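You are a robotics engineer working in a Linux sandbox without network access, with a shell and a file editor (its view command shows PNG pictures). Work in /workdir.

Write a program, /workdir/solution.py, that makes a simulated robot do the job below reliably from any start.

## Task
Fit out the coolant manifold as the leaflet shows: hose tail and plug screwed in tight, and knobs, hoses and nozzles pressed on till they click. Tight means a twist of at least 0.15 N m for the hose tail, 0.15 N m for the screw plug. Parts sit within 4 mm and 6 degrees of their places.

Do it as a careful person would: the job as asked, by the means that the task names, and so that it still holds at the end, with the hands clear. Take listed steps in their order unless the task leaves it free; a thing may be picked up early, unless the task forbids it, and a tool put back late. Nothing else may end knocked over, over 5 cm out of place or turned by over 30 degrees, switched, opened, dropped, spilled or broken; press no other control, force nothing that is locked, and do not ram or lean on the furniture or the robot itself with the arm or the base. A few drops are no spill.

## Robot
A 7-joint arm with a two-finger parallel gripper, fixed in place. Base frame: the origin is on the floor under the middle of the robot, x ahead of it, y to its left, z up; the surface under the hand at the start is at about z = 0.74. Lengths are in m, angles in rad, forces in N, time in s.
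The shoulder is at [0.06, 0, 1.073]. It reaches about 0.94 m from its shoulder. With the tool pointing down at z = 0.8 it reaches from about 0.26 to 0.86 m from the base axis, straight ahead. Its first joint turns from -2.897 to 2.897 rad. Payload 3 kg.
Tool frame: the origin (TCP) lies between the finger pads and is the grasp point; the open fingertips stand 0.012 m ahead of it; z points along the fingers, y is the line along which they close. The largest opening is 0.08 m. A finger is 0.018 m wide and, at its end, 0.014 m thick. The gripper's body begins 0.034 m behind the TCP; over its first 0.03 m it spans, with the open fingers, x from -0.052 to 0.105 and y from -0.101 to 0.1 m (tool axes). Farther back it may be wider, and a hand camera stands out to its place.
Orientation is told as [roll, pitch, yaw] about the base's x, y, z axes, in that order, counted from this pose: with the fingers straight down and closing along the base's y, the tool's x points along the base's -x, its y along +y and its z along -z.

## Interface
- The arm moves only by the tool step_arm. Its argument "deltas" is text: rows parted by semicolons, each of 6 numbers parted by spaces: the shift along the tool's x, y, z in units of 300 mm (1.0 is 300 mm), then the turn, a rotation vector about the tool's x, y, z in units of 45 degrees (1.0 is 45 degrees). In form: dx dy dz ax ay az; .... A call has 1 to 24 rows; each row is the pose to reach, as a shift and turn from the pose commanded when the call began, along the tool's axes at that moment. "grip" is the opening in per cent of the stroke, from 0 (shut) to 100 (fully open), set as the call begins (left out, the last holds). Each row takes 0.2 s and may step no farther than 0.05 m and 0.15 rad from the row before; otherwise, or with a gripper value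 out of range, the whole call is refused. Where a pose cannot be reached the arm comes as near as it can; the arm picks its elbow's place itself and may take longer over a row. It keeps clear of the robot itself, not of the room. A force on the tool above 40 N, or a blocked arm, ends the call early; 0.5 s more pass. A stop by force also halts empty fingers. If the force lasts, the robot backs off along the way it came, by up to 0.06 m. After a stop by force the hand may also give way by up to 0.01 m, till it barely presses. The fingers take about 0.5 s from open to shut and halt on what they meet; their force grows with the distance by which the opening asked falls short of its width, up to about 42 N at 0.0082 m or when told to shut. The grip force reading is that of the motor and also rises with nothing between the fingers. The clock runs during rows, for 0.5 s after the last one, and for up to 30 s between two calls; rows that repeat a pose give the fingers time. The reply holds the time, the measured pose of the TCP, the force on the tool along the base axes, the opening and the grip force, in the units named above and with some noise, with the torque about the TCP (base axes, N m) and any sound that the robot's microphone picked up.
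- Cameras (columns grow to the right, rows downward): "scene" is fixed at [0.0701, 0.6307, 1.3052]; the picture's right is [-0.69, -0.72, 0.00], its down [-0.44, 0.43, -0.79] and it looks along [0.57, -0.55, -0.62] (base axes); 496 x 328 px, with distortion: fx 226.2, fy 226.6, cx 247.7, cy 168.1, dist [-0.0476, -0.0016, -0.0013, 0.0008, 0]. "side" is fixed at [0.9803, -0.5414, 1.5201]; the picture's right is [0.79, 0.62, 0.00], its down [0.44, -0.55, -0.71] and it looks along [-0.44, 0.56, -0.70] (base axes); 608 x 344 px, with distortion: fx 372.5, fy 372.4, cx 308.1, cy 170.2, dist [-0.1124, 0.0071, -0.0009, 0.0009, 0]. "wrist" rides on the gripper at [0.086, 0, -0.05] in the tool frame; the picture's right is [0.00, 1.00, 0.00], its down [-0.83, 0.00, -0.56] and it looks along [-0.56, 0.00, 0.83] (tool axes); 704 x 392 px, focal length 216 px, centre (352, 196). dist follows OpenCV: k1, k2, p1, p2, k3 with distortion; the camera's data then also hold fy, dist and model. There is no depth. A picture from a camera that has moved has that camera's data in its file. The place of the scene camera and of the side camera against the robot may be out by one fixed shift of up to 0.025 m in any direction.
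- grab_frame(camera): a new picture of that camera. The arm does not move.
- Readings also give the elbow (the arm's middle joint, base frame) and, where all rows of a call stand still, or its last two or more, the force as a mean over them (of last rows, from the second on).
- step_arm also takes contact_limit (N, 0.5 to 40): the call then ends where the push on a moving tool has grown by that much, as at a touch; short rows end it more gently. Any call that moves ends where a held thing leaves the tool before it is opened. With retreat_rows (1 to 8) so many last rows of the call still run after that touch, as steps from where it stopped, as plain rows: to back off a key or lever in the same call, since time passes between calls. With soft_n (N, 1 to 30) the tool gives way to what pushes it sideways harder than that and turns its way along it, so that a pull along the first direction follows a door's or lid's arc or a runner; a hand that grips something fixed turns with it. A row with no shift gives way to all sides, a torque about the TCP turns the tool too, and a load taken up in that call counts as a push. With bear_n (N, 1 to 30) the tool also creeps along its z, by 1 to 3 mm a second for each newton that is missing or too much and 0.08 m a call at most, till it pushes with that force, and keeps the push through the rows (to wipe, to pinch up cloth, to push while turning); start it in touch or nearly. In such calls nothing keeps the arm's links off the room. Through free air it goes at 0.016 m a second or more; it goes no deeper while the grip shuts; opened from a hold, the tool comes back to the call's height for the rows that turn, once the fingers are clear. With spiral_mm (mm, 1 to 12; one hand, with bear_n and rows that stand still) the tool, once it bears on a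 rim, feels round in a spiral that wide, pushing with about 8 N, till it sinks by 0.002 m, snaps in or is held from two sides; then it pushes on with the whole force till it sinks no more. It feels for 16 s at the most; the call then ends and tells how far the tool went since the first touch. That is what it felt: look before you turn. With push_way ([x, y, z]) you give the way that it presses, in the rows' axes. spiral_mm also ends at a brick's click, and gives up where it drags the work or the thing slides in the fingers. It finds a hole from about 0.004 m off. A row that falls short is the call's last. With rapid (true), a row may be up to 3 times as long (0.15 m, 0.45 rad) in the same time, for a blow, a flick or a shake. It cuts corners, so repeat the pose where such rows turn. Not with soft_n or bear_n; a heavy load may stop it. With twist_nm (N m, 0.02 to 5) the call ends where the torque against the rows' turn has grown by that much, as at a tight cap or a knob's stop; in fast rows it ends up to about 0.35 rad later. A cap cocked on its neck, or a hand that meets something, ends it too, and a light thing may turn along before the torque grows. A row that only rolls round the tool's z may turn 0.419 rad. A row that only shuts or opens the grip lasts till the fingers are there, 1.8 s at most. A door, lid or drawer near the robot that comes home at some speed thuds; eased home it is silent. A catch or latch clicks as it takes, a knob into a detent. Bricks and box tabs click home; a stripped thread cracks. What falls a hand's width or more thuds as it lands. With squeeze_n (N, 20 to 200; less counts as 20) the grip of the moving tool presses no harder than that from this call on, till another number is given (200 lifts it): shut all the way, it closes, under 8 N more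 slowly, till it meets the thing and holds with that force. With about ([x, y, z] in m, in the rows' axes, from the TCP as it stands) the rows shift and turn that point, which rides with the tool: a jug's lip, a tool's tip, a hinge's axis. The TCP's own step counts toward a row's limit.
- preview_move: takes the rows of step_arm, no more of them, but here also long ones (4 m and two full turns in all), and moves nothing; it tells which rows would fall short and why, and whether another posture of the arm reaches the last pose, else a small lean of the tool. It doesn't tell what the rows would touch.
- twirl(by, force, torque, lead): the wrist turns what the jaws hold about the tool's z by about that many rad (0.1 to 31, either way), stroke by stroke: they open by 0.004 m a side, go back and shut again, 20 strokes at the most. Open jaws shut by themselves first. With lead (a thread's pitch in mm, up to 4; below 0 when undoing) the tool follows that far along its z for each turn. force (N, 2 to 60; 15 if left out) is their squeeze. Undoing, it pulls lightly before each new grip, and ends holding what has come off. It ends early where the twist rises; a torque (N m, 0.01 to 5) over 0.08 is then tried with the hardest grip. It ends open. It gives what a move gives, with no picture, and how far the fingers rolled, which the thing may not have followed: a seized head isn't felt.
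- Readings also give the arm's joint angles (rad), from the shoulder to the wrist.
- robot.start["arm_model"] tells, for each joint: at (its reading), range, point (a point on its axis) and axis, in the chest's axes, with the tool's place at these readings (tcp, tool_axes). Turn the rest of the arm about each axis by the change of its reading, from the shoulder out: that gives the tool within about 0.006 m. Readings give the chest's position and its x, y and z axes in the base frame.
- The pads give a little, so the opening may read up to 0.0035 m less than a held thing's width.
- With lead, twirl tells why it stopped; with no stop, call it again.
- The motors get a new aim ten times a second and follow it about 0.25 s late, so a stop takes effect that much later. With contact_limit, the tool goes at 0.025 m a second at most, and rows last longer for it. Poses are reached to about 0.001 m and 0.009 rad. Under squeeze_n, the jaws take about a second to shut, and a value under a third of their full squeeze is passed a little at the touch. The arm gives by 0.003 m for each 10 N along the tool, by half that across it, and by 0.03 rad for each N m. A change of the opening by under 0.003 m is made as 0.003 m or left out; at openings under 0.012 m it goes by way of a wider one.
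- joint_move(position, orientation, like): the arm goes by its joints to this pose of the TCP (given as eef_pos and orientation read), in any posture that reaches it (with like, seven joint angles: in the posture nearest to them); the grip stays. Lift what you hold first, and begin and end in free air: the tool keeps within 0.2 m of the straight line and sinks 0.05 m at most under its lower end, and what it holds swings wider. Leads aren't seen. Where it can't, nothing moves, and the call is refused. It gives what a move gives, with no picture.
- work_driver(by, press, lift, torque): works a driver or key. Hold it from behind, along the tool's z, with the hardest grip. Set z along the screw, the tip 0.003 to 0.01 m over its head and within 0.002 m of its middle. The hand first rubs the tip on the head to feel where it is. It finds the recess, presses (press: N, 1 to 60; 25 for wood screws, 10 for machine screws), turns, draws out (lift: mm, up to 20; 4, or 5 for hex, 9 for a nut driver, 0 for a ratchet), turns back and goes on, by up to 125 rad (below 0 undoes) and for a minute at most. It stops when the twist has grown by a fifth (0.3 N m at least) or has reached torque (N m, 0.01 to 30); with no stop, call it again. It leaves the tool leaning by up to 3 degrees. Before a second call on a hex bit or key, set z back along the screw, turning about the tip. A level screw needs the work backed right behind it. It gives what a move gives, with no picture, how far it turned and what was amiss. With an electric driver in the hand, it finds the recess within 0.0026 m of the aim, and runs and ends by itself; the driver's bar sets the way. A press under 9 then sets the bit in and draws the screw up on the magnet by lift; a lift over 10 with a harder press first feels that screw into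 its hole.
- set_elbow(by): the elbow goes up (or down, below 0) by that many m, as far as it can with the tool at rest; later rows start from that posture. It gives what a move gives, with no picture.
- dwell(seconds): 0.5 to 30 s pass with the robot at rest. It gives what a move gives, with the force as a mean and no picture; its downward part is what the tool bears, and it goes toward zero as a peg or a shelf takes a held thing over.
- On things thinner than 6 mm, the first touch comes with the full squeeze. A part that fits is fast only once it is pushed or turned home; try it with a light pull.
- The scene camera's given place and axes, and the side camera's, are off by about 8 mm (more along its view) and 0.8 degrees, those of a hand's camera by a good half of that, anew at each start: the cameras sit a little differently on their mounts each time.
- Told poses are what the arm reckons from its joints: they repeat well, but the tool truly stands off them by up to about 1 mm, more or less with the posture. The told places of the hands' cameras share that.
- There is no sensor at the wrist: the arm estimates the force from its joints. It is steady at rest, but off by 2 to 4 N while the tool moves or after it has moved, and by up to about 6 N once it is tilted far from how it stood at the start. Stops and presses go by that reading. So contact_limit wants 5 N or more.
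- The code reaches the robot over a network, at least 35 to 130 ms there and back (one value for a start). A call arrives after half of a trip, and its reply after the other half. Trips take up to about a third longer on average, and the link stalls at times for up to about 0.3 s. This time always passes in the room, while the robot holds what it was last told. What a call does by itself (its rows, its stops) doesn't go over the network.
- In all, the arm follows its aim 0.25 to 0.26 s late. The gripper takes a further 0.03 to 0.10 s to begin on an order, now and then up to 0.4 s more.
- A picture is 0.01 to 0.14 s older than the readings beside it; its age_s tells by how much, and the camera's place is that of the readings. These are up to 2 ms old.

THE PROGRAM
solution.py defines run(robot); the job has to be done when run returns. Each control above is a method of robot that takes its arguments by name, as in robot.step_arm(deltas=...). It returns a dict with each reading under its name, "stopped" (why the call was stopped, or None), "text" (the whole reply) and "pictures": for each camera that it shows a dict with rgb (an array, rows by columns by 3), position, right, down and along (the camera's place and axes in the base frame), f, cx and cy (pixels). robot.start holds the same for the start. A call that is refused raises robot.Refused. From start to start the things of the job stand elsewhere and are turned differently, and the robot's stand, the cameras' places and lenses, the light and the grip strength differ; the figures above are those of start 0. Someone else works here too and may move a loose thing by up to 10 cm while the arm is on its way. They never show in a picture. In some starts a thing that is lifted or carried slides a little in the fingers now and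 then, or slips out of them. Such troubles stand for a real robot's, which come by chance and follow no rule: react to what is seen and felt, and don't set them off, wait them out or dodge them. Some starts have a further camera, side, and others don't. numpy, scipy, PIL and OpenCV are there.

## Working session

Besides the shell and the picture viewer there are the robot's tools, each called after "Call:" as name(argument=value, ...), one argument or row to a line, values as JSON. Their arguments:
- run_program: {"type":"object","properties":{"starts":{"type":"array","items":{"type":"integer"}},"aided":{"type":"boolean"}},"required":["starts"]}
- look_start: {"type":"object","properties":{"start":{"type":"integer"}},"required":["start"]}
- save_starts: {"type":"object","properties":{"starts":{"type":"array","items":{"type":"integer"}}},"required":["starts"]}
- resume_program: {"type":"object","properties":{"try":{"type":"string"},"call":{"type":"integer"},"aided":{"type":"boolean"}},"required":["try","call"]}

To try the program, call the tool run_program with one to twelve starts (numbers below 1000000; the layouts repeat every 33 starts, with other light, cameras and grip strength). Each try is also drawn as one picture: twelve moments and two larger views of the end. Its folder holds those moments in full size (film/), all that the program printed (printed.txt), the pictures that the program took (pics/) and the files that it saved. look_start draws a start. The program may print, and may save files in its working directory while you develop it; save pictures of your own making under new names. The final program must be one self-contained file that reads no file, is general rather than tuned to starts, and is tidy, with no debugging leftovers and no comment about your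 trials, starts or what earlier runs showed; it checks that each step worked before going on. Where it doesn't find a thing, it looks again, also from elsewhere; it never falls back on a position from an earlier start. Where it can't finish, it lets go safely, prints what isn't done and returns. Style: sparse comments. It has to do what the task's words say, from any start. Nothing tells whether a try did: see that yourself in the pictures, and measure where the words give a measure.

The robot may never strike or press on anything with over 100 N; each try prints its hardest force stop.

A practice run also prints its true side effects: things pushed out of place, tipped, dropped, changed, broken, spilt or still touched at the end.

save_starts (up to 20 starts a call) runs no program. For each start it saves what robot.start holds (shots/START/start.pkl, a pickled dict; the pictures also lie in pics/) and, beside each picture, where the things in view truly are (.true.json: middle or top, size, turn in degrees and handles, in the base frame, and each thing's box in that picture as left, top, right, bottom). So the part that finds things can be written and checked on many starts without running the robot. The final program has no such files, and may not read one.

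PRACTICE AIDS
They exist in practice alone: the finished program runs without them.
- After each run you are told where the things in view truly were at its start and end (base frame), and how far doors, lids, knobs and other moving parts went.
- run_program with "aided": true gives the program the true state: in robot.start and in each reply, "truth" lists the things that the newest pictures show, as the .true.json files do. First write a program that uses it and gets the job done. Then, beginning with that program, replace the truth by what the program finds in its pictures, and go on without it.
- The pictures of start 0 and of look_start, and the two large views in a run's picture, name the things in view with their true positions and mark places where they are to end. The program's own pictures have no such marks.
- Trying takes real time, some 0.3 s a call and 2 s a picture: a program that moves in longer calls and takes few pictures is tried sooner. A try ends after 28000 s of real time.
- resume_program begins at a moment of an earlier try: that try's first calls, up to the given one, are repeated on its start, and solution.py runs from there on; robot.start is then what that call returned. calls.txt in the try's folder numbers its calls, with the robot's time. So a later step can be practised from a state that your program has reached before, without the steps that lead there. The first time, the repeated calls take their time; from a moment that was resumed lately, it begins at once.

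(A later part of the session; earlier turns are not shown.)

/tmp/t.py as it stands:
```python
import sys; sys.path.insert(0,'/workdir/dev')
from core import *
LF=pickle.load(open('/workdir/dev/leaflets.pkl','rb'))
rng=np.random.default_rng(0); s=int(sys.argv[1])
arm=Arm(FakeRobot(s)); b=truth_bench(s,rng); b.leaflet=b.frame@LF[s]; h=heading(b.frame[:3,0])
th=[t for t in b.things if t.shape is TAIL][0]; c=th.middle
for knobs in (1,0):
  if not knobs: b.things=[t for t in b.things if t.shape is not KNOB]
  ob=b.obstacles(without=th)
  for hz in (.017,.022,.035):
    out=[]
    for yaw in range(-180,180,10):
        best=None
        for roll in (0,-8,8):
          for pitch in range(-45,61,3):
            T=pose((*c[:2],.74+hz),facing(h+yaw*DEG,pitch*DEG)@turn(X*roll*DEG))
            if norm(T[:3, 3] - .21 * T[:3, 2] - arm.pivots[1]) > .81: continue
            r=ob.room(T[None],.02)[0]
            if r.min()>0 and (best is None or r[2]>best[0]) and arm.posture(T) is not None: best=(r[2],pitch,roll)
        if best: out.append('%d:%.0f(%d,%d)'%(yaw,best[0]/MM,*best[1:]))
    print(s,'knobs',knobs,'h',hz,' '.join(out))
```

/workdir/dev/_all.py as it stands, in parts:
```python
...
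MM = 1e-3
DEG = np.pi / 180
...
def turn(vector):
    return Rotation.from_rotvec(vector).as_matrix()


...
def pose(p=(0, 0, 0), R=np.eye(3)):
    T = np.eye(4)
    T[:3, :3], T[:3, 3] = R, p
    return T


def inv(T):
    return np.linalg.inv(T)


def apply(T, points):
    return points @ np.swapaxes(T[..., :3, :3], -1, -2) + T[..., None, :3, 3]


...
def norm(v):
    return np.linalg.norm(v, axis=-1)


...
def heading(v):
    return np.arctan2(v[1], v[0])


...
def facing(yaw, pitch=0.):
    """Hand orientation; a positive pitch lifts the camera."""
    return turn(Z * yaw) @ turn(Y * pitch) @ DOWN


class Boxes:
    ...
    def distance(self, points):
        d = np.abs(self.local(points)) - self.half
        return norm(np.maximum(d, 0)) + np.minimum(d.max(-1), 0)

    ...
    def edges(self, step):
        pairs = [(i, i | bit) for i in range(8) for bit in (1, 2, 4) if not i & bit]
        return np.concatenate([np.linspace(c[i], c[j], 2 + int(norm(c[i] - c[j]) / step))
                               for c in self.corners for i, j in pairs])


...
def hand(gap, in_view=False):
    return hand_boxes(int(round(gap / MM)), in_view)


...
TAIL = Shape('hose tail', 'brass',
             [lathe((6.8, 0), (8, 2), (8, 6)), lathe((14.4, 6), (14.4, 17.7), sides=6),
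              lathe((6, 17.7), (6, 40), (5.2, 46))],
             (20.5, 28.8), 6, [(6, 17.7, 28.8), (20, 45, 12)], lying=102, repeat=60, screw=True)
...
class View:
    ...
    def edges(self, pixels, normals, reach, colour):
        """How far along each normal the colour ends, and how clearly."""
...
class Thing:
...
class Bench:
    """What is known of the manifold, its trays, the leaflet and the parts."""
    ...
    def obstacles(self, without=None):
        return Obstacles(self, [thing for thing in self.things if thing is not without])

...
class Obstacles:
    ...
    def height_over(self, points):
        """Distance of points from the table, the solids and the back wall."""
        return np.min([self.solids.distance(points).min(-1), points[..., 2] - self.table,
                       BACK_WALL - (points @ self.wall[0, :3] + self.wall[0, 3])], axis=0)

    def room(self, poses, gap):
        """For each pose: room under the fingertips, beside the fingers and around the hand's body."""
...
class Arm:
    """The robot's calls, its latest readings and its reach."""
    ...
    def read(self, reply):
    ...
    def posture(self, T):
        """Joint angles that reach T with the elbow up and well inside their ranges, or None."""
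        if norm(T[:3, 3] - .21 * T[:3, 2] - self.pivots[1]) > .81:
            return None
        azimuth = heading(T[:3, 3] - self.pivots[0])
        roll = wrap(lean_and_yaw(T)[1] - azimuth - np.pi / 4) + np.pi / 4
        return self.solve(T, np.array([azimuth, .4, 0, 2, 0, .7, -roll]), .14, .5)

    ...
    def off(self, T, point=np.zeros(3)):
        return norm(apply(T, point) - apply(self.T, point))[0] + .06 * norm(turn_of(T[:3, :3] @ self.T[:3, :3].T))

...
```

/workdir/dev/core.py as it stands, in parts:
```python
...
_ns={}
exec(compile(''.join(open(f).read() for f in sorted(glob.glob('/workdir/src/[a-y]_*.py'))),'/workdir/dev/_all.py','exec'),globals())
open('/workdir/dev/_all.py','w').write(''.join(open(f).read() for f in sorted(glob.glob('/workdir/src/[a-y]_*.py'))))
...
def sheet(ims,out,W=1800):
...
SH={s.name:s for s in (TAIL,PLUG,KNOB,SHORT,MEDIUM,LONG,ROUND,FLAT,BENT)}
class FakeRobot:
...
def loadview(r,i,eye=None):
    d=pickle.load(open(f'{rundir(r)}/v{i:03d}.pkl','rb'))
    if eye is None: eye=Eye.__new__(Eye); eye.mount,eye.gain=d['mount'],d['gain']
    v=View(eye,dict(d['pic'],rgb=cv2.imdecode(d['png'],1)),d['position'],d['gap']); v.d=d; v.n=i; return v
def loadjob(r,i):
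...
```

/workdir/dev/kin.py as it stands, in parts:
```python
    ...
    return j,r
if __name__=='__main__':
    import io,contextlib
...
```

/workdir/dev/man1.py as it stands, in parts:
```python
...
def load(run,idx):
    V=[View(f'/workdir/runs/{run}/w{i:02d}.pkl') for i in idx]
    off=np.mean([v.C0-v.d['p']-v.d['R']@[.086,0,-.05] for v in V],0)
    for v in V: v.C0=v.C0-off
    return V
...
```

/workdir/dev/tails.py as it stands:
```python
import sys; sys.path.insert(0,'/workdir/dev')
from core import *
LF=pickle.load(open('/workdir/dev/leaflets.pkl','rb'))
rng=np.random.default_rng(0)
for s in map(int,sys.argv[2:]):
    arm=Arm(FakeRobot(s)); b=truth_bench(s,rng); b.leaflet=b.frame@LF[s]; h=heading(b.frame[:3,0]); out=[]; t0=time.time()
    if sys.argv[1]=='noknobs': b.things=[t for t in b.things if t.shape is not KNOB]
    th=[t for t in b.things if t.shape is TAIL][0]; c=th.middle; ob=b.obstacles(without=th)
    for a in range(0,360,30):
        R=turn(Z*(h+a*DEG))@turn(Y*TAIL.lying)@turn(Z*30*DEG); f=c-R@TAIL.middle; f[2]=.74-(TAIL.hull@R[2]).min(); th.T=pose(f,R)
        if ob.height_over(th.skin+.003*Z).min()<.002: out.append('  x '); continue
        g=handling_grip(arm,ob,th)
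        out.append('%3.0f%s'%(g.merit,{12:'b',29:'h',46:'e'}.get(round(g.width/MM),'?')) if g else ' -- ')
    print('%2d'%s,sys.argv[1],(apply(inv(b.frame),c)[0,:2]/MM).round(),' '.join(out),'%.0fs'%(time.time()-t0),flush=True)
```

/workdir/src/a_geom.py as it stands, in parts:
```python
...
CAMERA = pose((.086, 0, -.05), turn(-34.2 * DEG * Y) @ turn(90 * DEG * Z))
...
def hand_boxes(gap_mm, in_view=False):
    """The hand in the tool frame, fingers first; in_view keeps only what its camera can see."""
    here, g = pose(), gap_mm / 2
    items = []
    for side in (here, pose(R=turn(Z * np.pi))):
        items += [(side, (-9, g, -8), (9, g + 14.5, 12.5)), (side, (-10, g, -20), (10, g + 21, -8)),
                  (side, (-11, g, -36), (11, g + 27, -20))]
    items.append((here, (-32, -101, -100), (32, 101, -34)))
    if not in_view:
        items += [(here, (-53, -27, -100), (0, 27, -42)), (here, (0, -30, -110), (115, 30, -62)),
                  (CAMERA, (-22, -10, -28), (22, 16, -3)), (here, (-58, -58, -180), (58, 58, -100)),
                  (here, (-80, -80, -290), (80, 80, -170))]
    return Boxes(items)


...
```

Call:
run_program(
  starts=[0],
)

```text
start 0: the program ran to its end; ended at 441 s after 287 calls; force stops 0; side effects: none; picture: runs/011_start0/film.png
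truly, at the start (base frame, m): hose tail middle [0.774, -0.011, 0.751], turned -126.0 degrees; screw plug middle [0.559, -0.414, 0.749], turned 88.0 degrees; tap knob middle [0.655, -0.25, 0.773], turned -91.0 degrees; tap knob middle [0.681, -0.331, 0.773], turned -89.0 degrees; tap knob middle [0.631, -0.365, 0.773], turned -90.0 degrees; short hose middle [0.705, 0.235, 0.8], turned -90.0 degrees; medium hose middle [0.705, 0.365, 0.82], turned -90.0 degrees; long hose middle [0.705, 0.3, 0.84], turned -90.0 degrees; round nozzle middle [0.66, 0.242, 0.787], turned -101.0 degrees; flat nozzle middle [0.631, 0.3, 0.789], turned -90.0 degrees; bent nozzle middle [0.631, 0.358, 0.786], turned -90.0 degrees
truly, at the end (base frame, m): hose tail middle [0.774, -0.011, 0.751], turned -126.0 degrees; screw plug middle [0.559, -0.414, 0.749], turned 88.0 degrees; tap knob middle [0.655, -0.25, 0.773], turned -91.0 degrees; tap knob middle [0.681, -0.331, 0.773], turned -89.0 degrees; tap knob middle [0.631, -0.365, 0.773], turned -90.0 degrees; short hose middle [0.705, 0.235, 0.8], turned -90.0 degrees; medium hose middle [0.705, 0.365, 0.82], turned -90.0 degrees; long hose middle [0.705, 0.3, 0.84], turned -90.0 degrees; round nozzle middle [0.66, 0.242, 0.787], turned -101.0 degrees; flat nozzle middle [0.631, 0.3, 0.789], turned -90.0 degrees; bent nozzle middle [0.631, 0.358, 0.786], turned -90.0 degrees
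unreach [0.2537 0.4525 1.2302] yaw -45 pitch 0 roll 0
probe 0 0 model 12.5 real 13.0 [-0.    -0.002 -1.   ] [-2.89 -1.26  6.14] [ 0.18 -0.15  0.09]
probe 45 0 model 15.2 real 15.5 [ 0.7082  0.0021 -0.706 ] [-1.81 -1.82 12.07] [-0.11 -0.05  0.19]
probe 55 0 model 19.3 real 16.4 [ 0.8111 -0.0012 -0.5849] [-2.1  -1.29  9.47] [0.4  0.01 0.22]
probe 65 0 model 30.3 real 28.1 [ 0.9018 -0.0009 -0.4321] [-0.3  -0.88  9.13] [0.29 0.1  0.2 ]
probe 75 0 model 40.3 real 38.5 [ 0.963  -0.0005 -0.2694] [ 0.14 -0.2  10.62] [0.25 0.11 0.2 ]
probe 0 30 model 21.1 real 17.9 [ 0.007  -0.5003 -0.8658] [-2.46 -1.53  7.91] [-0.13 -0.17  0.23]
probe 0 45 model 47.4 real 41.3 [ 0.     -0.7033 -0.7109] [-1.51 -1.72  7.03] [ 0.2  -0.08  0.23]
probe 0 -30 model 21.1 real 18.0 [ 0.004   0.4986 -0.8668] [ 0.12 -1.69  6.52] [ 0.09 -0.04  0.16]
probe 0 -45 model 47.4 real 40.9 [ 0.002   0.6961 -0.7179] [-3.9   1.13  8.87] [-0.55  0.06 -0.19]
probe 30 25 model 26.3 real 19.3 [ 0.5003 -0.3657 -0.7848] [-2.81 -0.5  10.45] [-0.28  0.01  0.24]
unreach [0.47   0.     0.8163] yaw -52 pitch -30 roll -21
probe 50 20 model 26.2 real 17.6 [ 0.7675 -0.215  -0.6039] [-1.56 -0.32  9.52] [-0.15  0.    0.16]
probe -35 -20 model 26.6 real 19.0 [-0.5589  0.2781 -0.7812] [-0.09 -1.87  6.2 ] [-0.35  0.27  0.12]
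```

```bash
cd /workdir && cat > /tmp/h.py <<'E'
import sys; sys.path.insert(0,'/workdir/dev')
from core import *
def proj(p,P,off=np.zeros(6)):
    R=np.c_[p['right'],p['down'],p['along']]@turn(off[3:]); q=(P-p['position']-off[:3])@R
    K=np.array([[p['f'],0,p['cx']-.5],[0,p.get('fy',p['f']),p['cy']-.5],[0,0,1]])
    return cv2.projectPoints(q,np.zeros(3),np.zeros(3),K,np.array(p['dist']))[0][:,0]
if __name__=='__main__':
  ims=[]
  for k in (0,1,2,3,7,8):
    d=pickle.load(open(f'/workdir/runs/011_start0/h{k}.pkl','rb')); p=d['pic']; sc=3
    px=proj(p,apply(d['T'],hand(.08).edges(.004)))
    c=proj(p,apply(d['T'],np.array([[.02,0,-.06]])))[0]; lo=np.maximum(c-(100,85),0).astype(int)
    im=cv2.resize(p['rgb'][lo[1]:lo[1]+170,lo[0]:lo[0]+200,::-1],None,fx=sc,fy=sc,interpolation=cv2.INTER_CUBIC)
    for q in ((px-lo+.5)*sc-.5).round().astype(int): cv2.circle(im,tuple(map(int,q)),0,(255,0,255),-1)
    ims.append(im)
  sheet(ims,'/tmp/a.png',1850)
E
python3 /tmp/h.py
```

```text
Traceback (most recent call last):
  File "/tmp/h.py", line 14, in <module>
    for q in ((px-lo+.5)*sc-.5).round().astype(int): cv2.circle(im,tuple(map(int,q)),0,(255,0,255),-1)
                                                     ~~~~~~~~~~^^^^^^^^^^^^^^^^^^^^^^^^^^^^^^^^^^^^^^^
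cv2.error: OpenCV(4.12.0) :-1: error: (-5:Bad argument) in function 'circle'
> Overload resolution failed:
>  - Can't parse 'center'. Sequence item with index 1 has a wrong type
>  - Can't parse 'center'. Sequence item with index 1 has a wrong type
```

View /tmp/a.png

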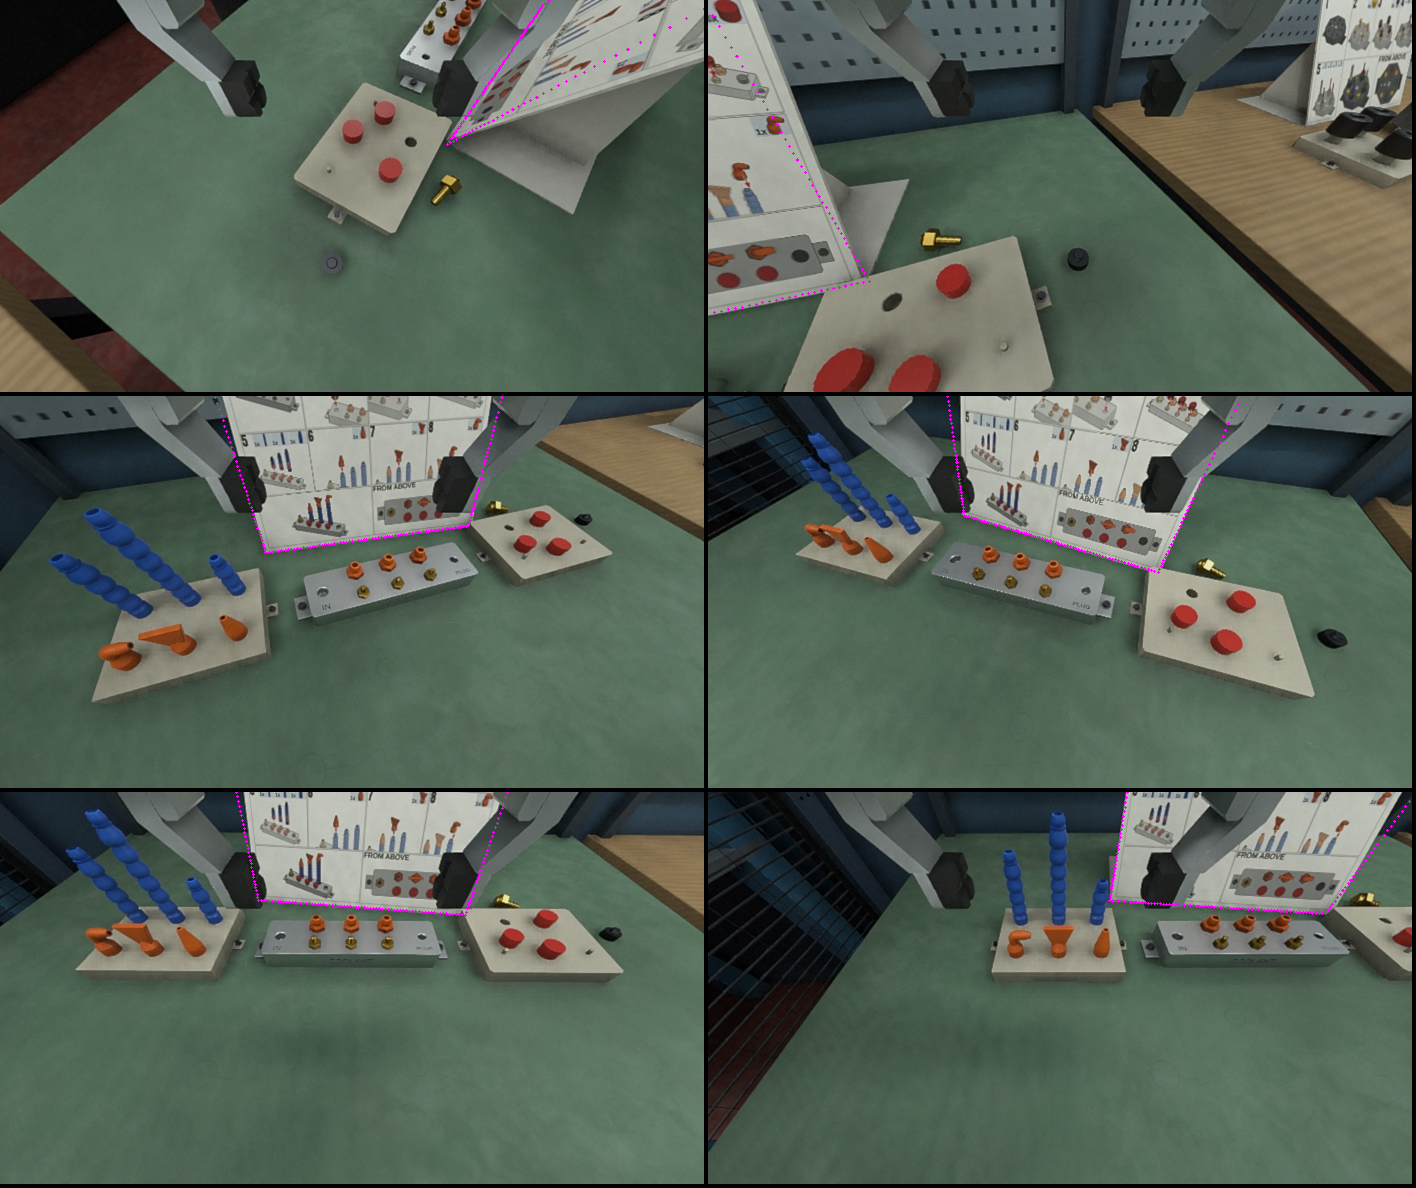

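```bash
cd /workdir && sed -i 's/for q in ((px-lo+.5)\*sc-.5).round().astype(int)/for q in np.clip((px-lo+.5)*sc-.5,-99,9999).round().astype(int)/' /tmp/h.py && python3 /tmp/h.py && echo ok
```

```text
ok
```

View /tmp/a.png

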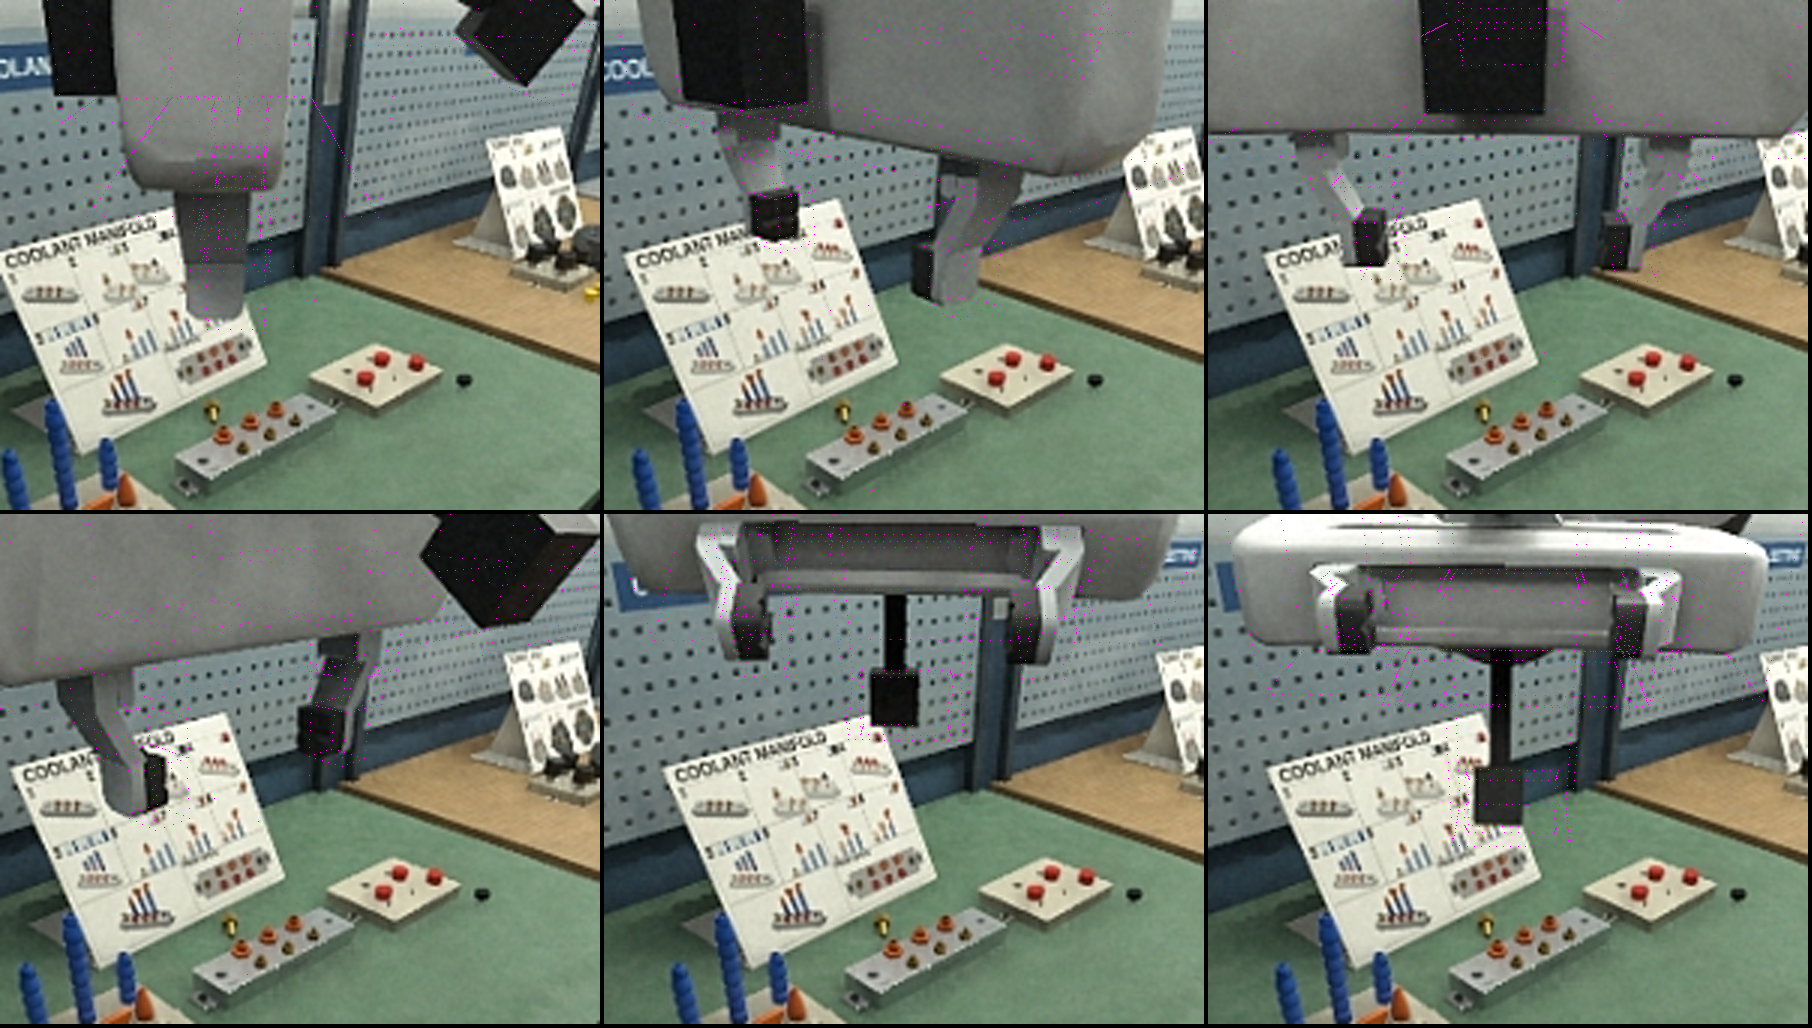

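```bash
cd /workdir && cat > /tmp/h2.py <<'E'
import sys; sys.path.insert(0,'/tmp')
from h import *
from scipy.optimize import least_squares
D={k:pickle.load(open(f'/workdir/runs/011_start0/h{k}.pkl','rb')) for k in (0,1,2,3,5,7,8)}
def los(k):
    d=D[k]; c=proj(d['pic'],apply(d['T'],np.array([[.02,0,-.06]])))[0]; return np.maximum(c-(100,85),0).astype(int)
org={0:(0,0),1:(604,0),2:(1208,0),3:(0,514),7:(604,514),8:(1208,514)}
# fingertip end centres read from the montage
obs=[(0,(215,318),(0,54,12)),(2,(1365,265),(0,47,12)),(2,(1621,268),(0,47,12)),(1,(773,238),(0,47,12)),(1,(944,298),(0,47,12)),(3,(137,810),(0,47,12)),(3,(325,752),(0,47,12)),(7,(750,658),(9,47,12)),(7,(1030,662),(9,47,12))]
def res(off):
    r=[]
    for k,p,P in obs:
        p=(np.array(p)-org[k]+.5)/3-.5+los(k); P=np.array([P,np.multiply(P,(1,-1,1))])*MM
        e=proj(D[k]['pic'],apply(D[k]['T'],P),off)-p; r+=list(e[norm(e).argmin()])
    return np.r_[r,off[:3]/.02,off[3:]/.02]
off=least_squares(res,np.zeros(6)).x; print(off,res(off).round(1)); np.save('/tmp/off.npy',off)
def rect(k,ax,val,xr,yr,sc=2.6):
    a,b=np.meshgrid(np.arange(xr[0],xr[1],1/sc),np.arange(yr[0],yr[1],1/sc)); P=np.zeros(a.shape+(3,)); P[...,ax[0]]=a; P[...,ax[1]]=b; P[...,3-sum(ax)]=val
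    px=proj(D[k]['pic'],apply(D[k]['T'],P.reshape(-1,3)*MM),off).reshape(a.shape+(2,)).astype(np.float32)
    im=cv2.remap(np.ascontiguousarray((255*(D[k]['pic']['rgb'][...,::-1]/255.)**.7).astype(np.uint8)),px,None,cv2.INTER_CUBIC)
    for x in range(-200,200,20):
        for y in range(-300,200,20):
            q=(int((x-xr[0])*sc),int((y-yr[0])*sc)); cv2.drawMarker(im,q,(0,0,255) if x*y==0 else (255,0,255),cv2.MARKER_CROSS,7,1)
    cv2.putText(im,f'h{k} {"xyz"[3-sum(ax)]}={val}',(3,14),0,.5,(0,255,255)); return im
e=apply(inv(D[0]['T']),np.array(D[0]['pic']['position']))[0]; print(e)
sheet([rect(0,(0,2),0,(-90,130),(-150,20)),rect(0,(0,2),95*np.sign(e[1]),(-60,60),(-150,20)),rect(2,(1,2),-20,(-120,120),(-150,20)),rect(2,(1,2),-52,(-60,60),(-150,20)),rect(8,(1,0),-40,(-120,120),(-70,120)),rect(5,(0,2),0,(-90,130),(-150,20))],'/tmp/a.png',1900)
E
python3 /tmp/h2.py
```

```text
[-0.0012 -0.0085 -0.0081  0.0148 -0.0024 -0.0098] [ 0.3  0.2  0.5 -0.9  0.5 -0.9 -0.3 -0.5  0.7 -0.3 -0.4 -1.1  0.1 -0.3 -1.5  1.7  0.2  1.7 -0.1 -0.4 -0.4  0.7 -0.1 -0.5]
[ 0.0033  0.2563 -0.0749]
```

View /tmp/a.png

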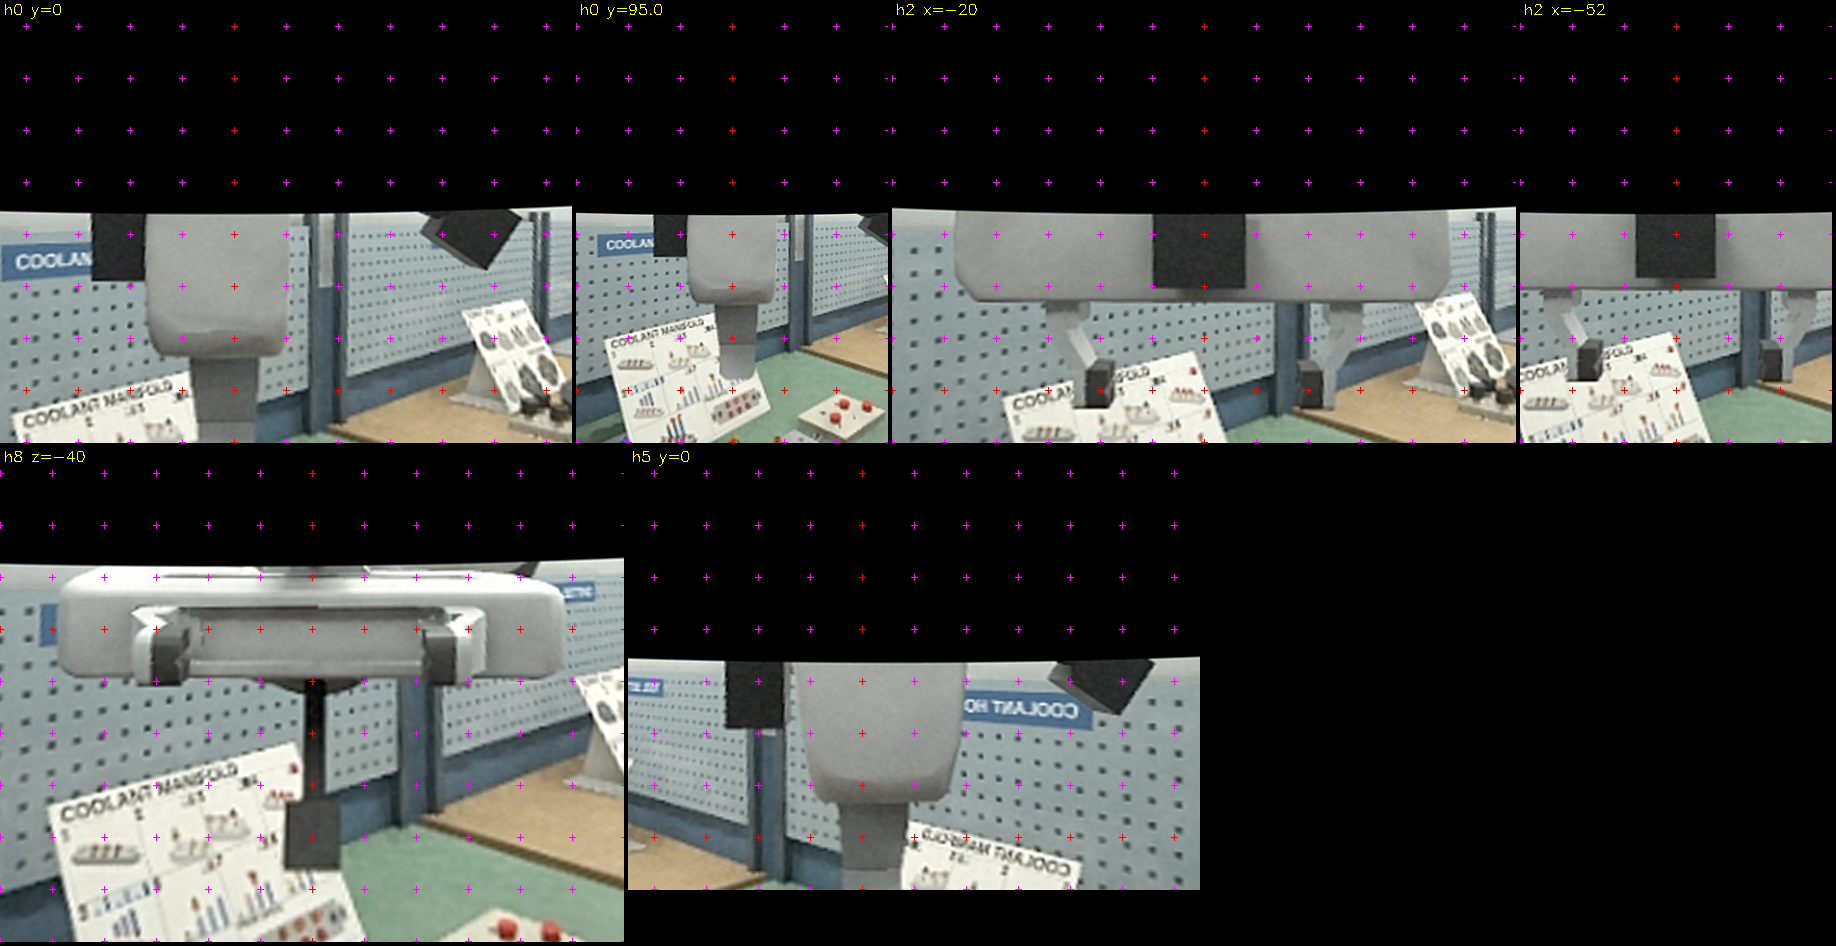

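```bash
cd /workdir && python3 - <<'E'
def sub(f,a,b):
    s=open(f).read(); assert s.count(a)==1,(f,a,s.count(a)); open(f,'w').write(s.replace(a,b))
sub('src/a_geom.py',"""    items.append((here, (-32, -101, -100), (32, 101, -34)))
    if not in_view:
        items += [(here, (-53, -27, -100), (0, 27, -42)), (here, (0, -30, -110), (115, 30, -62)),
                  (CAMERA, (-22, -10, -28), (22, 16, -3)), (here, (-58, -58, -180), (58, 58, -100)),
                  (here, (-80, -80, -290), (80, 80, -170))]
""","""    items += [(here, (-22, -92, -100), (22, 92, -34)), (here, (-22, -101, -100), (22, 101, -42))]
    if not in_view:
        items += [(here, (-32, -60, -110), (32, 60, -60)), (here, (-53, -18, -110), (0, 18, -43)),
                  (here, (0, -7, -130), (100, 7, -68)), (CAMERA, (-13, -10, -28), (13, 17, -3)),
                  (here, (-58, -58, -180), (58, 58, -100)), (here, (-80, -80, -290), (80, 80, -170))]
""")
E
export OMP_NUM_THREADS=1; (python3 dev/tails.py all 14 0 5 9 > /tmp/k1 2>&1 & python3 dev/tails.py all 15 8 12 16 > /tmp/k2 2>&1; wait); echo; cat /tmp/k1 /tmp/k2; (python3 /tmp/t.py 14 > /tmp/k1 2>&1 & python3 /tmp/t.py 15 > /tmp/k2 2>&1; wait); cat /tmp/k1 /tmp/k2
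```

```text
14 all [ 119. -307.]  77h  --   --   --   --   --   --   --   --   --   --   --  59s
 0 all [117. -11.] 108h 107h  96e  97e  97e 106b 108h 107h  96e  97e  97e 108h 29s
 5 all [ 68. -68.] 106h  97b  89b  97e  86h 108h 108h 100h  87e  97e 133b 106b 40s
 9 all [-60. -27.]   x    x   --   97e  --    x    x    x  126b  97e  --    x  30s
15 all [ 134. -312.]  91h  --   --   --   --   84h  --   --   --   --   --   84h 39s
 8 all [  69. -160.] 106b 101b  96h  93h  99b 103b 106h 106h  93b  92h 103h 106h 38s
12 all [ 119. -303.] 108h 106b  86e  97e  89e 104h 108h 108h  86e  97e  89e 100b 41s
16 all [  79. -125.] 106h 100h  97e  97e  89h 106b 108h  99h 100b  97e  --  108h 40s
14 knobs 1 h 0.017 
14 knobs 1 h 0.022 
14 knobs 1 h 0.035 -10:2(-30,-8) 0:6(-27,0) 10:6(-24,8) 20:7(-27,8)
14 knobs 0 h 0.017 
14 knobs 0 h 0.022 
14 knobs 0 h 0.035 -150:12(36,-8) -10:2(-30,-8) 0:6(-27,0) 10:7(-27,8) 20:7(-27,8)
15 knobs 1 h 0.017 160:0(33,0) 170:8(24,0)
15 knobs 1 h 0.022 -150:5(30,-8) 140:0(24,8) 150:5(30,8) 160:8(24,8) 170:12(27,0)
15 knobs 1 h 0.035 -180:17(21,-8) -150:12(30,-8) -70:0(-27,-8) -40:0(-21,-8) -30:2(-21,-8) -10:5(-27,-8) 0:10(-21,8) 10:4(-21,8) 110:0(27,8) 140:5(33,8) 150:13(33,8) 160:18(27,8) 170:19(27,0)
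15 knobs 0 h 0.017 160:0(33,0) 170:8(24,0)
15 knobs 0 h 0.022 -150:5(30,-8) -20:0(-24,0) -10:2(-24,0) 140:0(24,8) 150:5(30,8) 160:8(24,8) 170:12(27,0)
15 knobs 0 h 0.035 -180:17(21,-8) -150:18(30,-8) -70:0(-27,-8) -40:4(-27,-8) -30:9(-24,-8) -20:13(-24,-8) -10:15(-24,0) 0:17(-21,8) 10:18(-21,8) 20:13(-24,8) 30:7(-27,8) 110:0(27,8) 140:6(39,8) 150:13(33,8) 160:18(27,8) 170:20(30,0)
```

```bash
cd /workdir && cat > /tmp/t.py <<'E'
import sys; sys.path.insert(0,'/workdir/dev')
from core import *
r='008_start14'; d=pickle.load(open(f'/workdir/runs/{r}/setup.pkl','rb')); LF=pickle.load(open('/workdir/dev/leaflets.pkl','rb'))
arm=Arm(FakeRobot(14)); b=Bench(d['frame']); b.leaflet=b.frame@LF[14]; h=heading(b.frame[:3,0])
b.things=[Thing(SH[n],T) for n,T,s in d['things']]
th=[t for t in b.things if t.shape is TAIL][0]; ob=b.obstacles(without=th)
c=apply(th.T,np.array([0,0,float(sys.argv[1])*MM]))[0]; print(apply(inv(b.frame),c),norm(c[:2]-(.06,0)),(heading(c-(.06,0,0))-h)/DEG)
names=['f']*6+['body','body','mid','rear','stalk','cam','l7','wrist']
for yaw in list(range(-110,50,10))+list(range(90,230,10)):
    best=None
    for roll in (0,-10,10,-20,20):
      for pitch in range(-45,61,2):
        T=pose((*c[:2],.74+.019),facing(h+yaw*DEG,pitch*DEG)@turn(X*roll*DEG))
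        if norm(T[:3, 3] - .21 * T[:3, 2] - arm.pivots[1]) > .80: continue
        r=ob.room(T[None],.02)[0]
        if (best is None or r[2]>best[0]) and arm.posture(T) is not None: best=(r[2],pitch,roll,T)
    if best:
        T=best[3]; H=hand(.02); D=H.distance(apply(inv(T),ob.points)); i,k=np.unravel_index(D[:,6:].argmin(),D[:,6:].shape)
        C=apply(T,H.corners[6:].reshape(-1,3)); hh=ob.height_over(C); j=hh.argmin()
        w=(names[6+k],ob.points[i]) if D[i,6+k]<hh[j] else (names[6+j//8],C[j])
        print(yaw,'%.0f'%(best[0]/MM),best[1:3],w[0],(apply(inv(b.frame),w[1])[0]/MM).round(),end=' | ')
E
export OMP_NUM_THREADS=1; (python3 /tmp/t.py 12 > /tmp/k1 2>&1 & python3 /tmp/t.py 42 > /tmp/k2 2>&1; wait); cat /tmp/k1; echo; cat /tmp/k2
```

```text
[[ 0.1221 -0.2952 -0.0202]] 0.8623189651045903 -24.071372351096198
-90 -10 (-15, -20) body [  24. -274.  -18.] | -80 -11 (-17, -20) body [  22. -291.  -19.] | -70 -14 (-27, -10) body [ 152. -232.   67.] | -60 -17 (-17, -20) body [  45. -335.   10.] | -50 -18 (-19, -20) body [  50. -340.   10.] | -40 -13 (-27, -20) body [ 134. -229.   51.] | -30 -10 (-39, -20) cam [  22. -270.  -42.] | -20 -9 (-33, -20) cam [  -7. -286.  -23.] | -10 -8 (-33, 0) body [ 122. -228.   31.] | 0 -8 (-33, 0) cam [  -7. -282.  -16.] | 10 -4 (-23, 10) body [ 119. -198.   12.] | 20 -6 (-25, 10) cam [  16. -312.  -14.] | 30 -9 (-33, 20) body [  49. -211.  -21.] | 40 -10 (-15, 20) body [  43. -234.  -18.] | 90 -10 (15, 20) body [  24. -274.  -18.] | 100 -11 (17, 20) body [  22. -291.  -19.] | 110 -14 (27, 10) body [ 152. -232.   67.] | 120 -17 (17, 20) body [  45. -335.   10.] | 130 -18 (19, 20) body [  50. -340.   10.] | 140 -13 (27, 20) body [ 134. -229.   51.] | 150 -10 (27, 20) body [  49. -379.  -18.] | 160 -10 (27, 10) body [ 130. -229.   44.]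 | 170 -9 (55, -10) body [ 110. -227.   10.] | 180 -8 (53, -10) l7 [   8. -251.   11.] | 190 -10 (23, -20) body [ 110. -227.   10.] | 210 -4 (31, -10) rear [  55. -320.   10.] | 220 -10 (25, -20) body [  44. -233.  -22.] | 
[[ 0.1161 -0.3237 -0.0275]] 0.8689159191344769 -25.94641936305553
-90 -14 (-41, -20) cam [  88. -225.  -46.] | -80 -14 (-43, -10) cam [  78. -229.  -46.] | -70 -11 (-31, -10) body [  31. -331.   10.] | -60 -9 (-39, 0) stalk [  50. -223.  -23.] | -50 -9 (-27, -10) cam [  32. -256.  -17.] | -40 -9 (-33, -20) cam [  -2. -271.  -23.] | -30 -9 (-33, -20) cam [  -9. -292.  -23.] | -20 -9 (-41, 0) body [ 122. -228.   31.] | -10 -8 (-33, 0) cam [  -9. -288.  -16.] | 0 -8 (-33, 0) cam [ -13. -311.  -16.] | 10 -8 (-21, 20) body [  79. -231.  -20.] | 20 -9 (-39, 10) stalk [   1. -360.  -23.] | 30 -10 (-25, 20) body [  50. -249.  -22.] | 40 -10 (-37, 20) stalk [  14. -388.  -20.] | 90 -11 (49, 20) body [  40. -315.   10.] | 100 -10 (45, 10) body [  38. -315.   10.] | 110 -11 (31, 10) body [  31. -331.   10.] | 120 -7 (39, 0) body [  47. -320.   10.] | 130 -7 (27, 10) body [ 141. -230.   64.] | 140 -5 (27, 10) body [ 137. -230.   40.] | 150 -4 (35, 10) body [ 126. -229.   37.] | 160 -7 (51, 0) mid [  47. -315.   10.] | 170 -7 (51, -10) body [ 114. -227.   17.] | 180 -9 (51, -20) l7 [   8. -251.   11.] | 210 -10 (27, -20) body [  43. -240.  -18.] | 220 -10 (43, -20) rear [  50. -340.   10.] | 
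```

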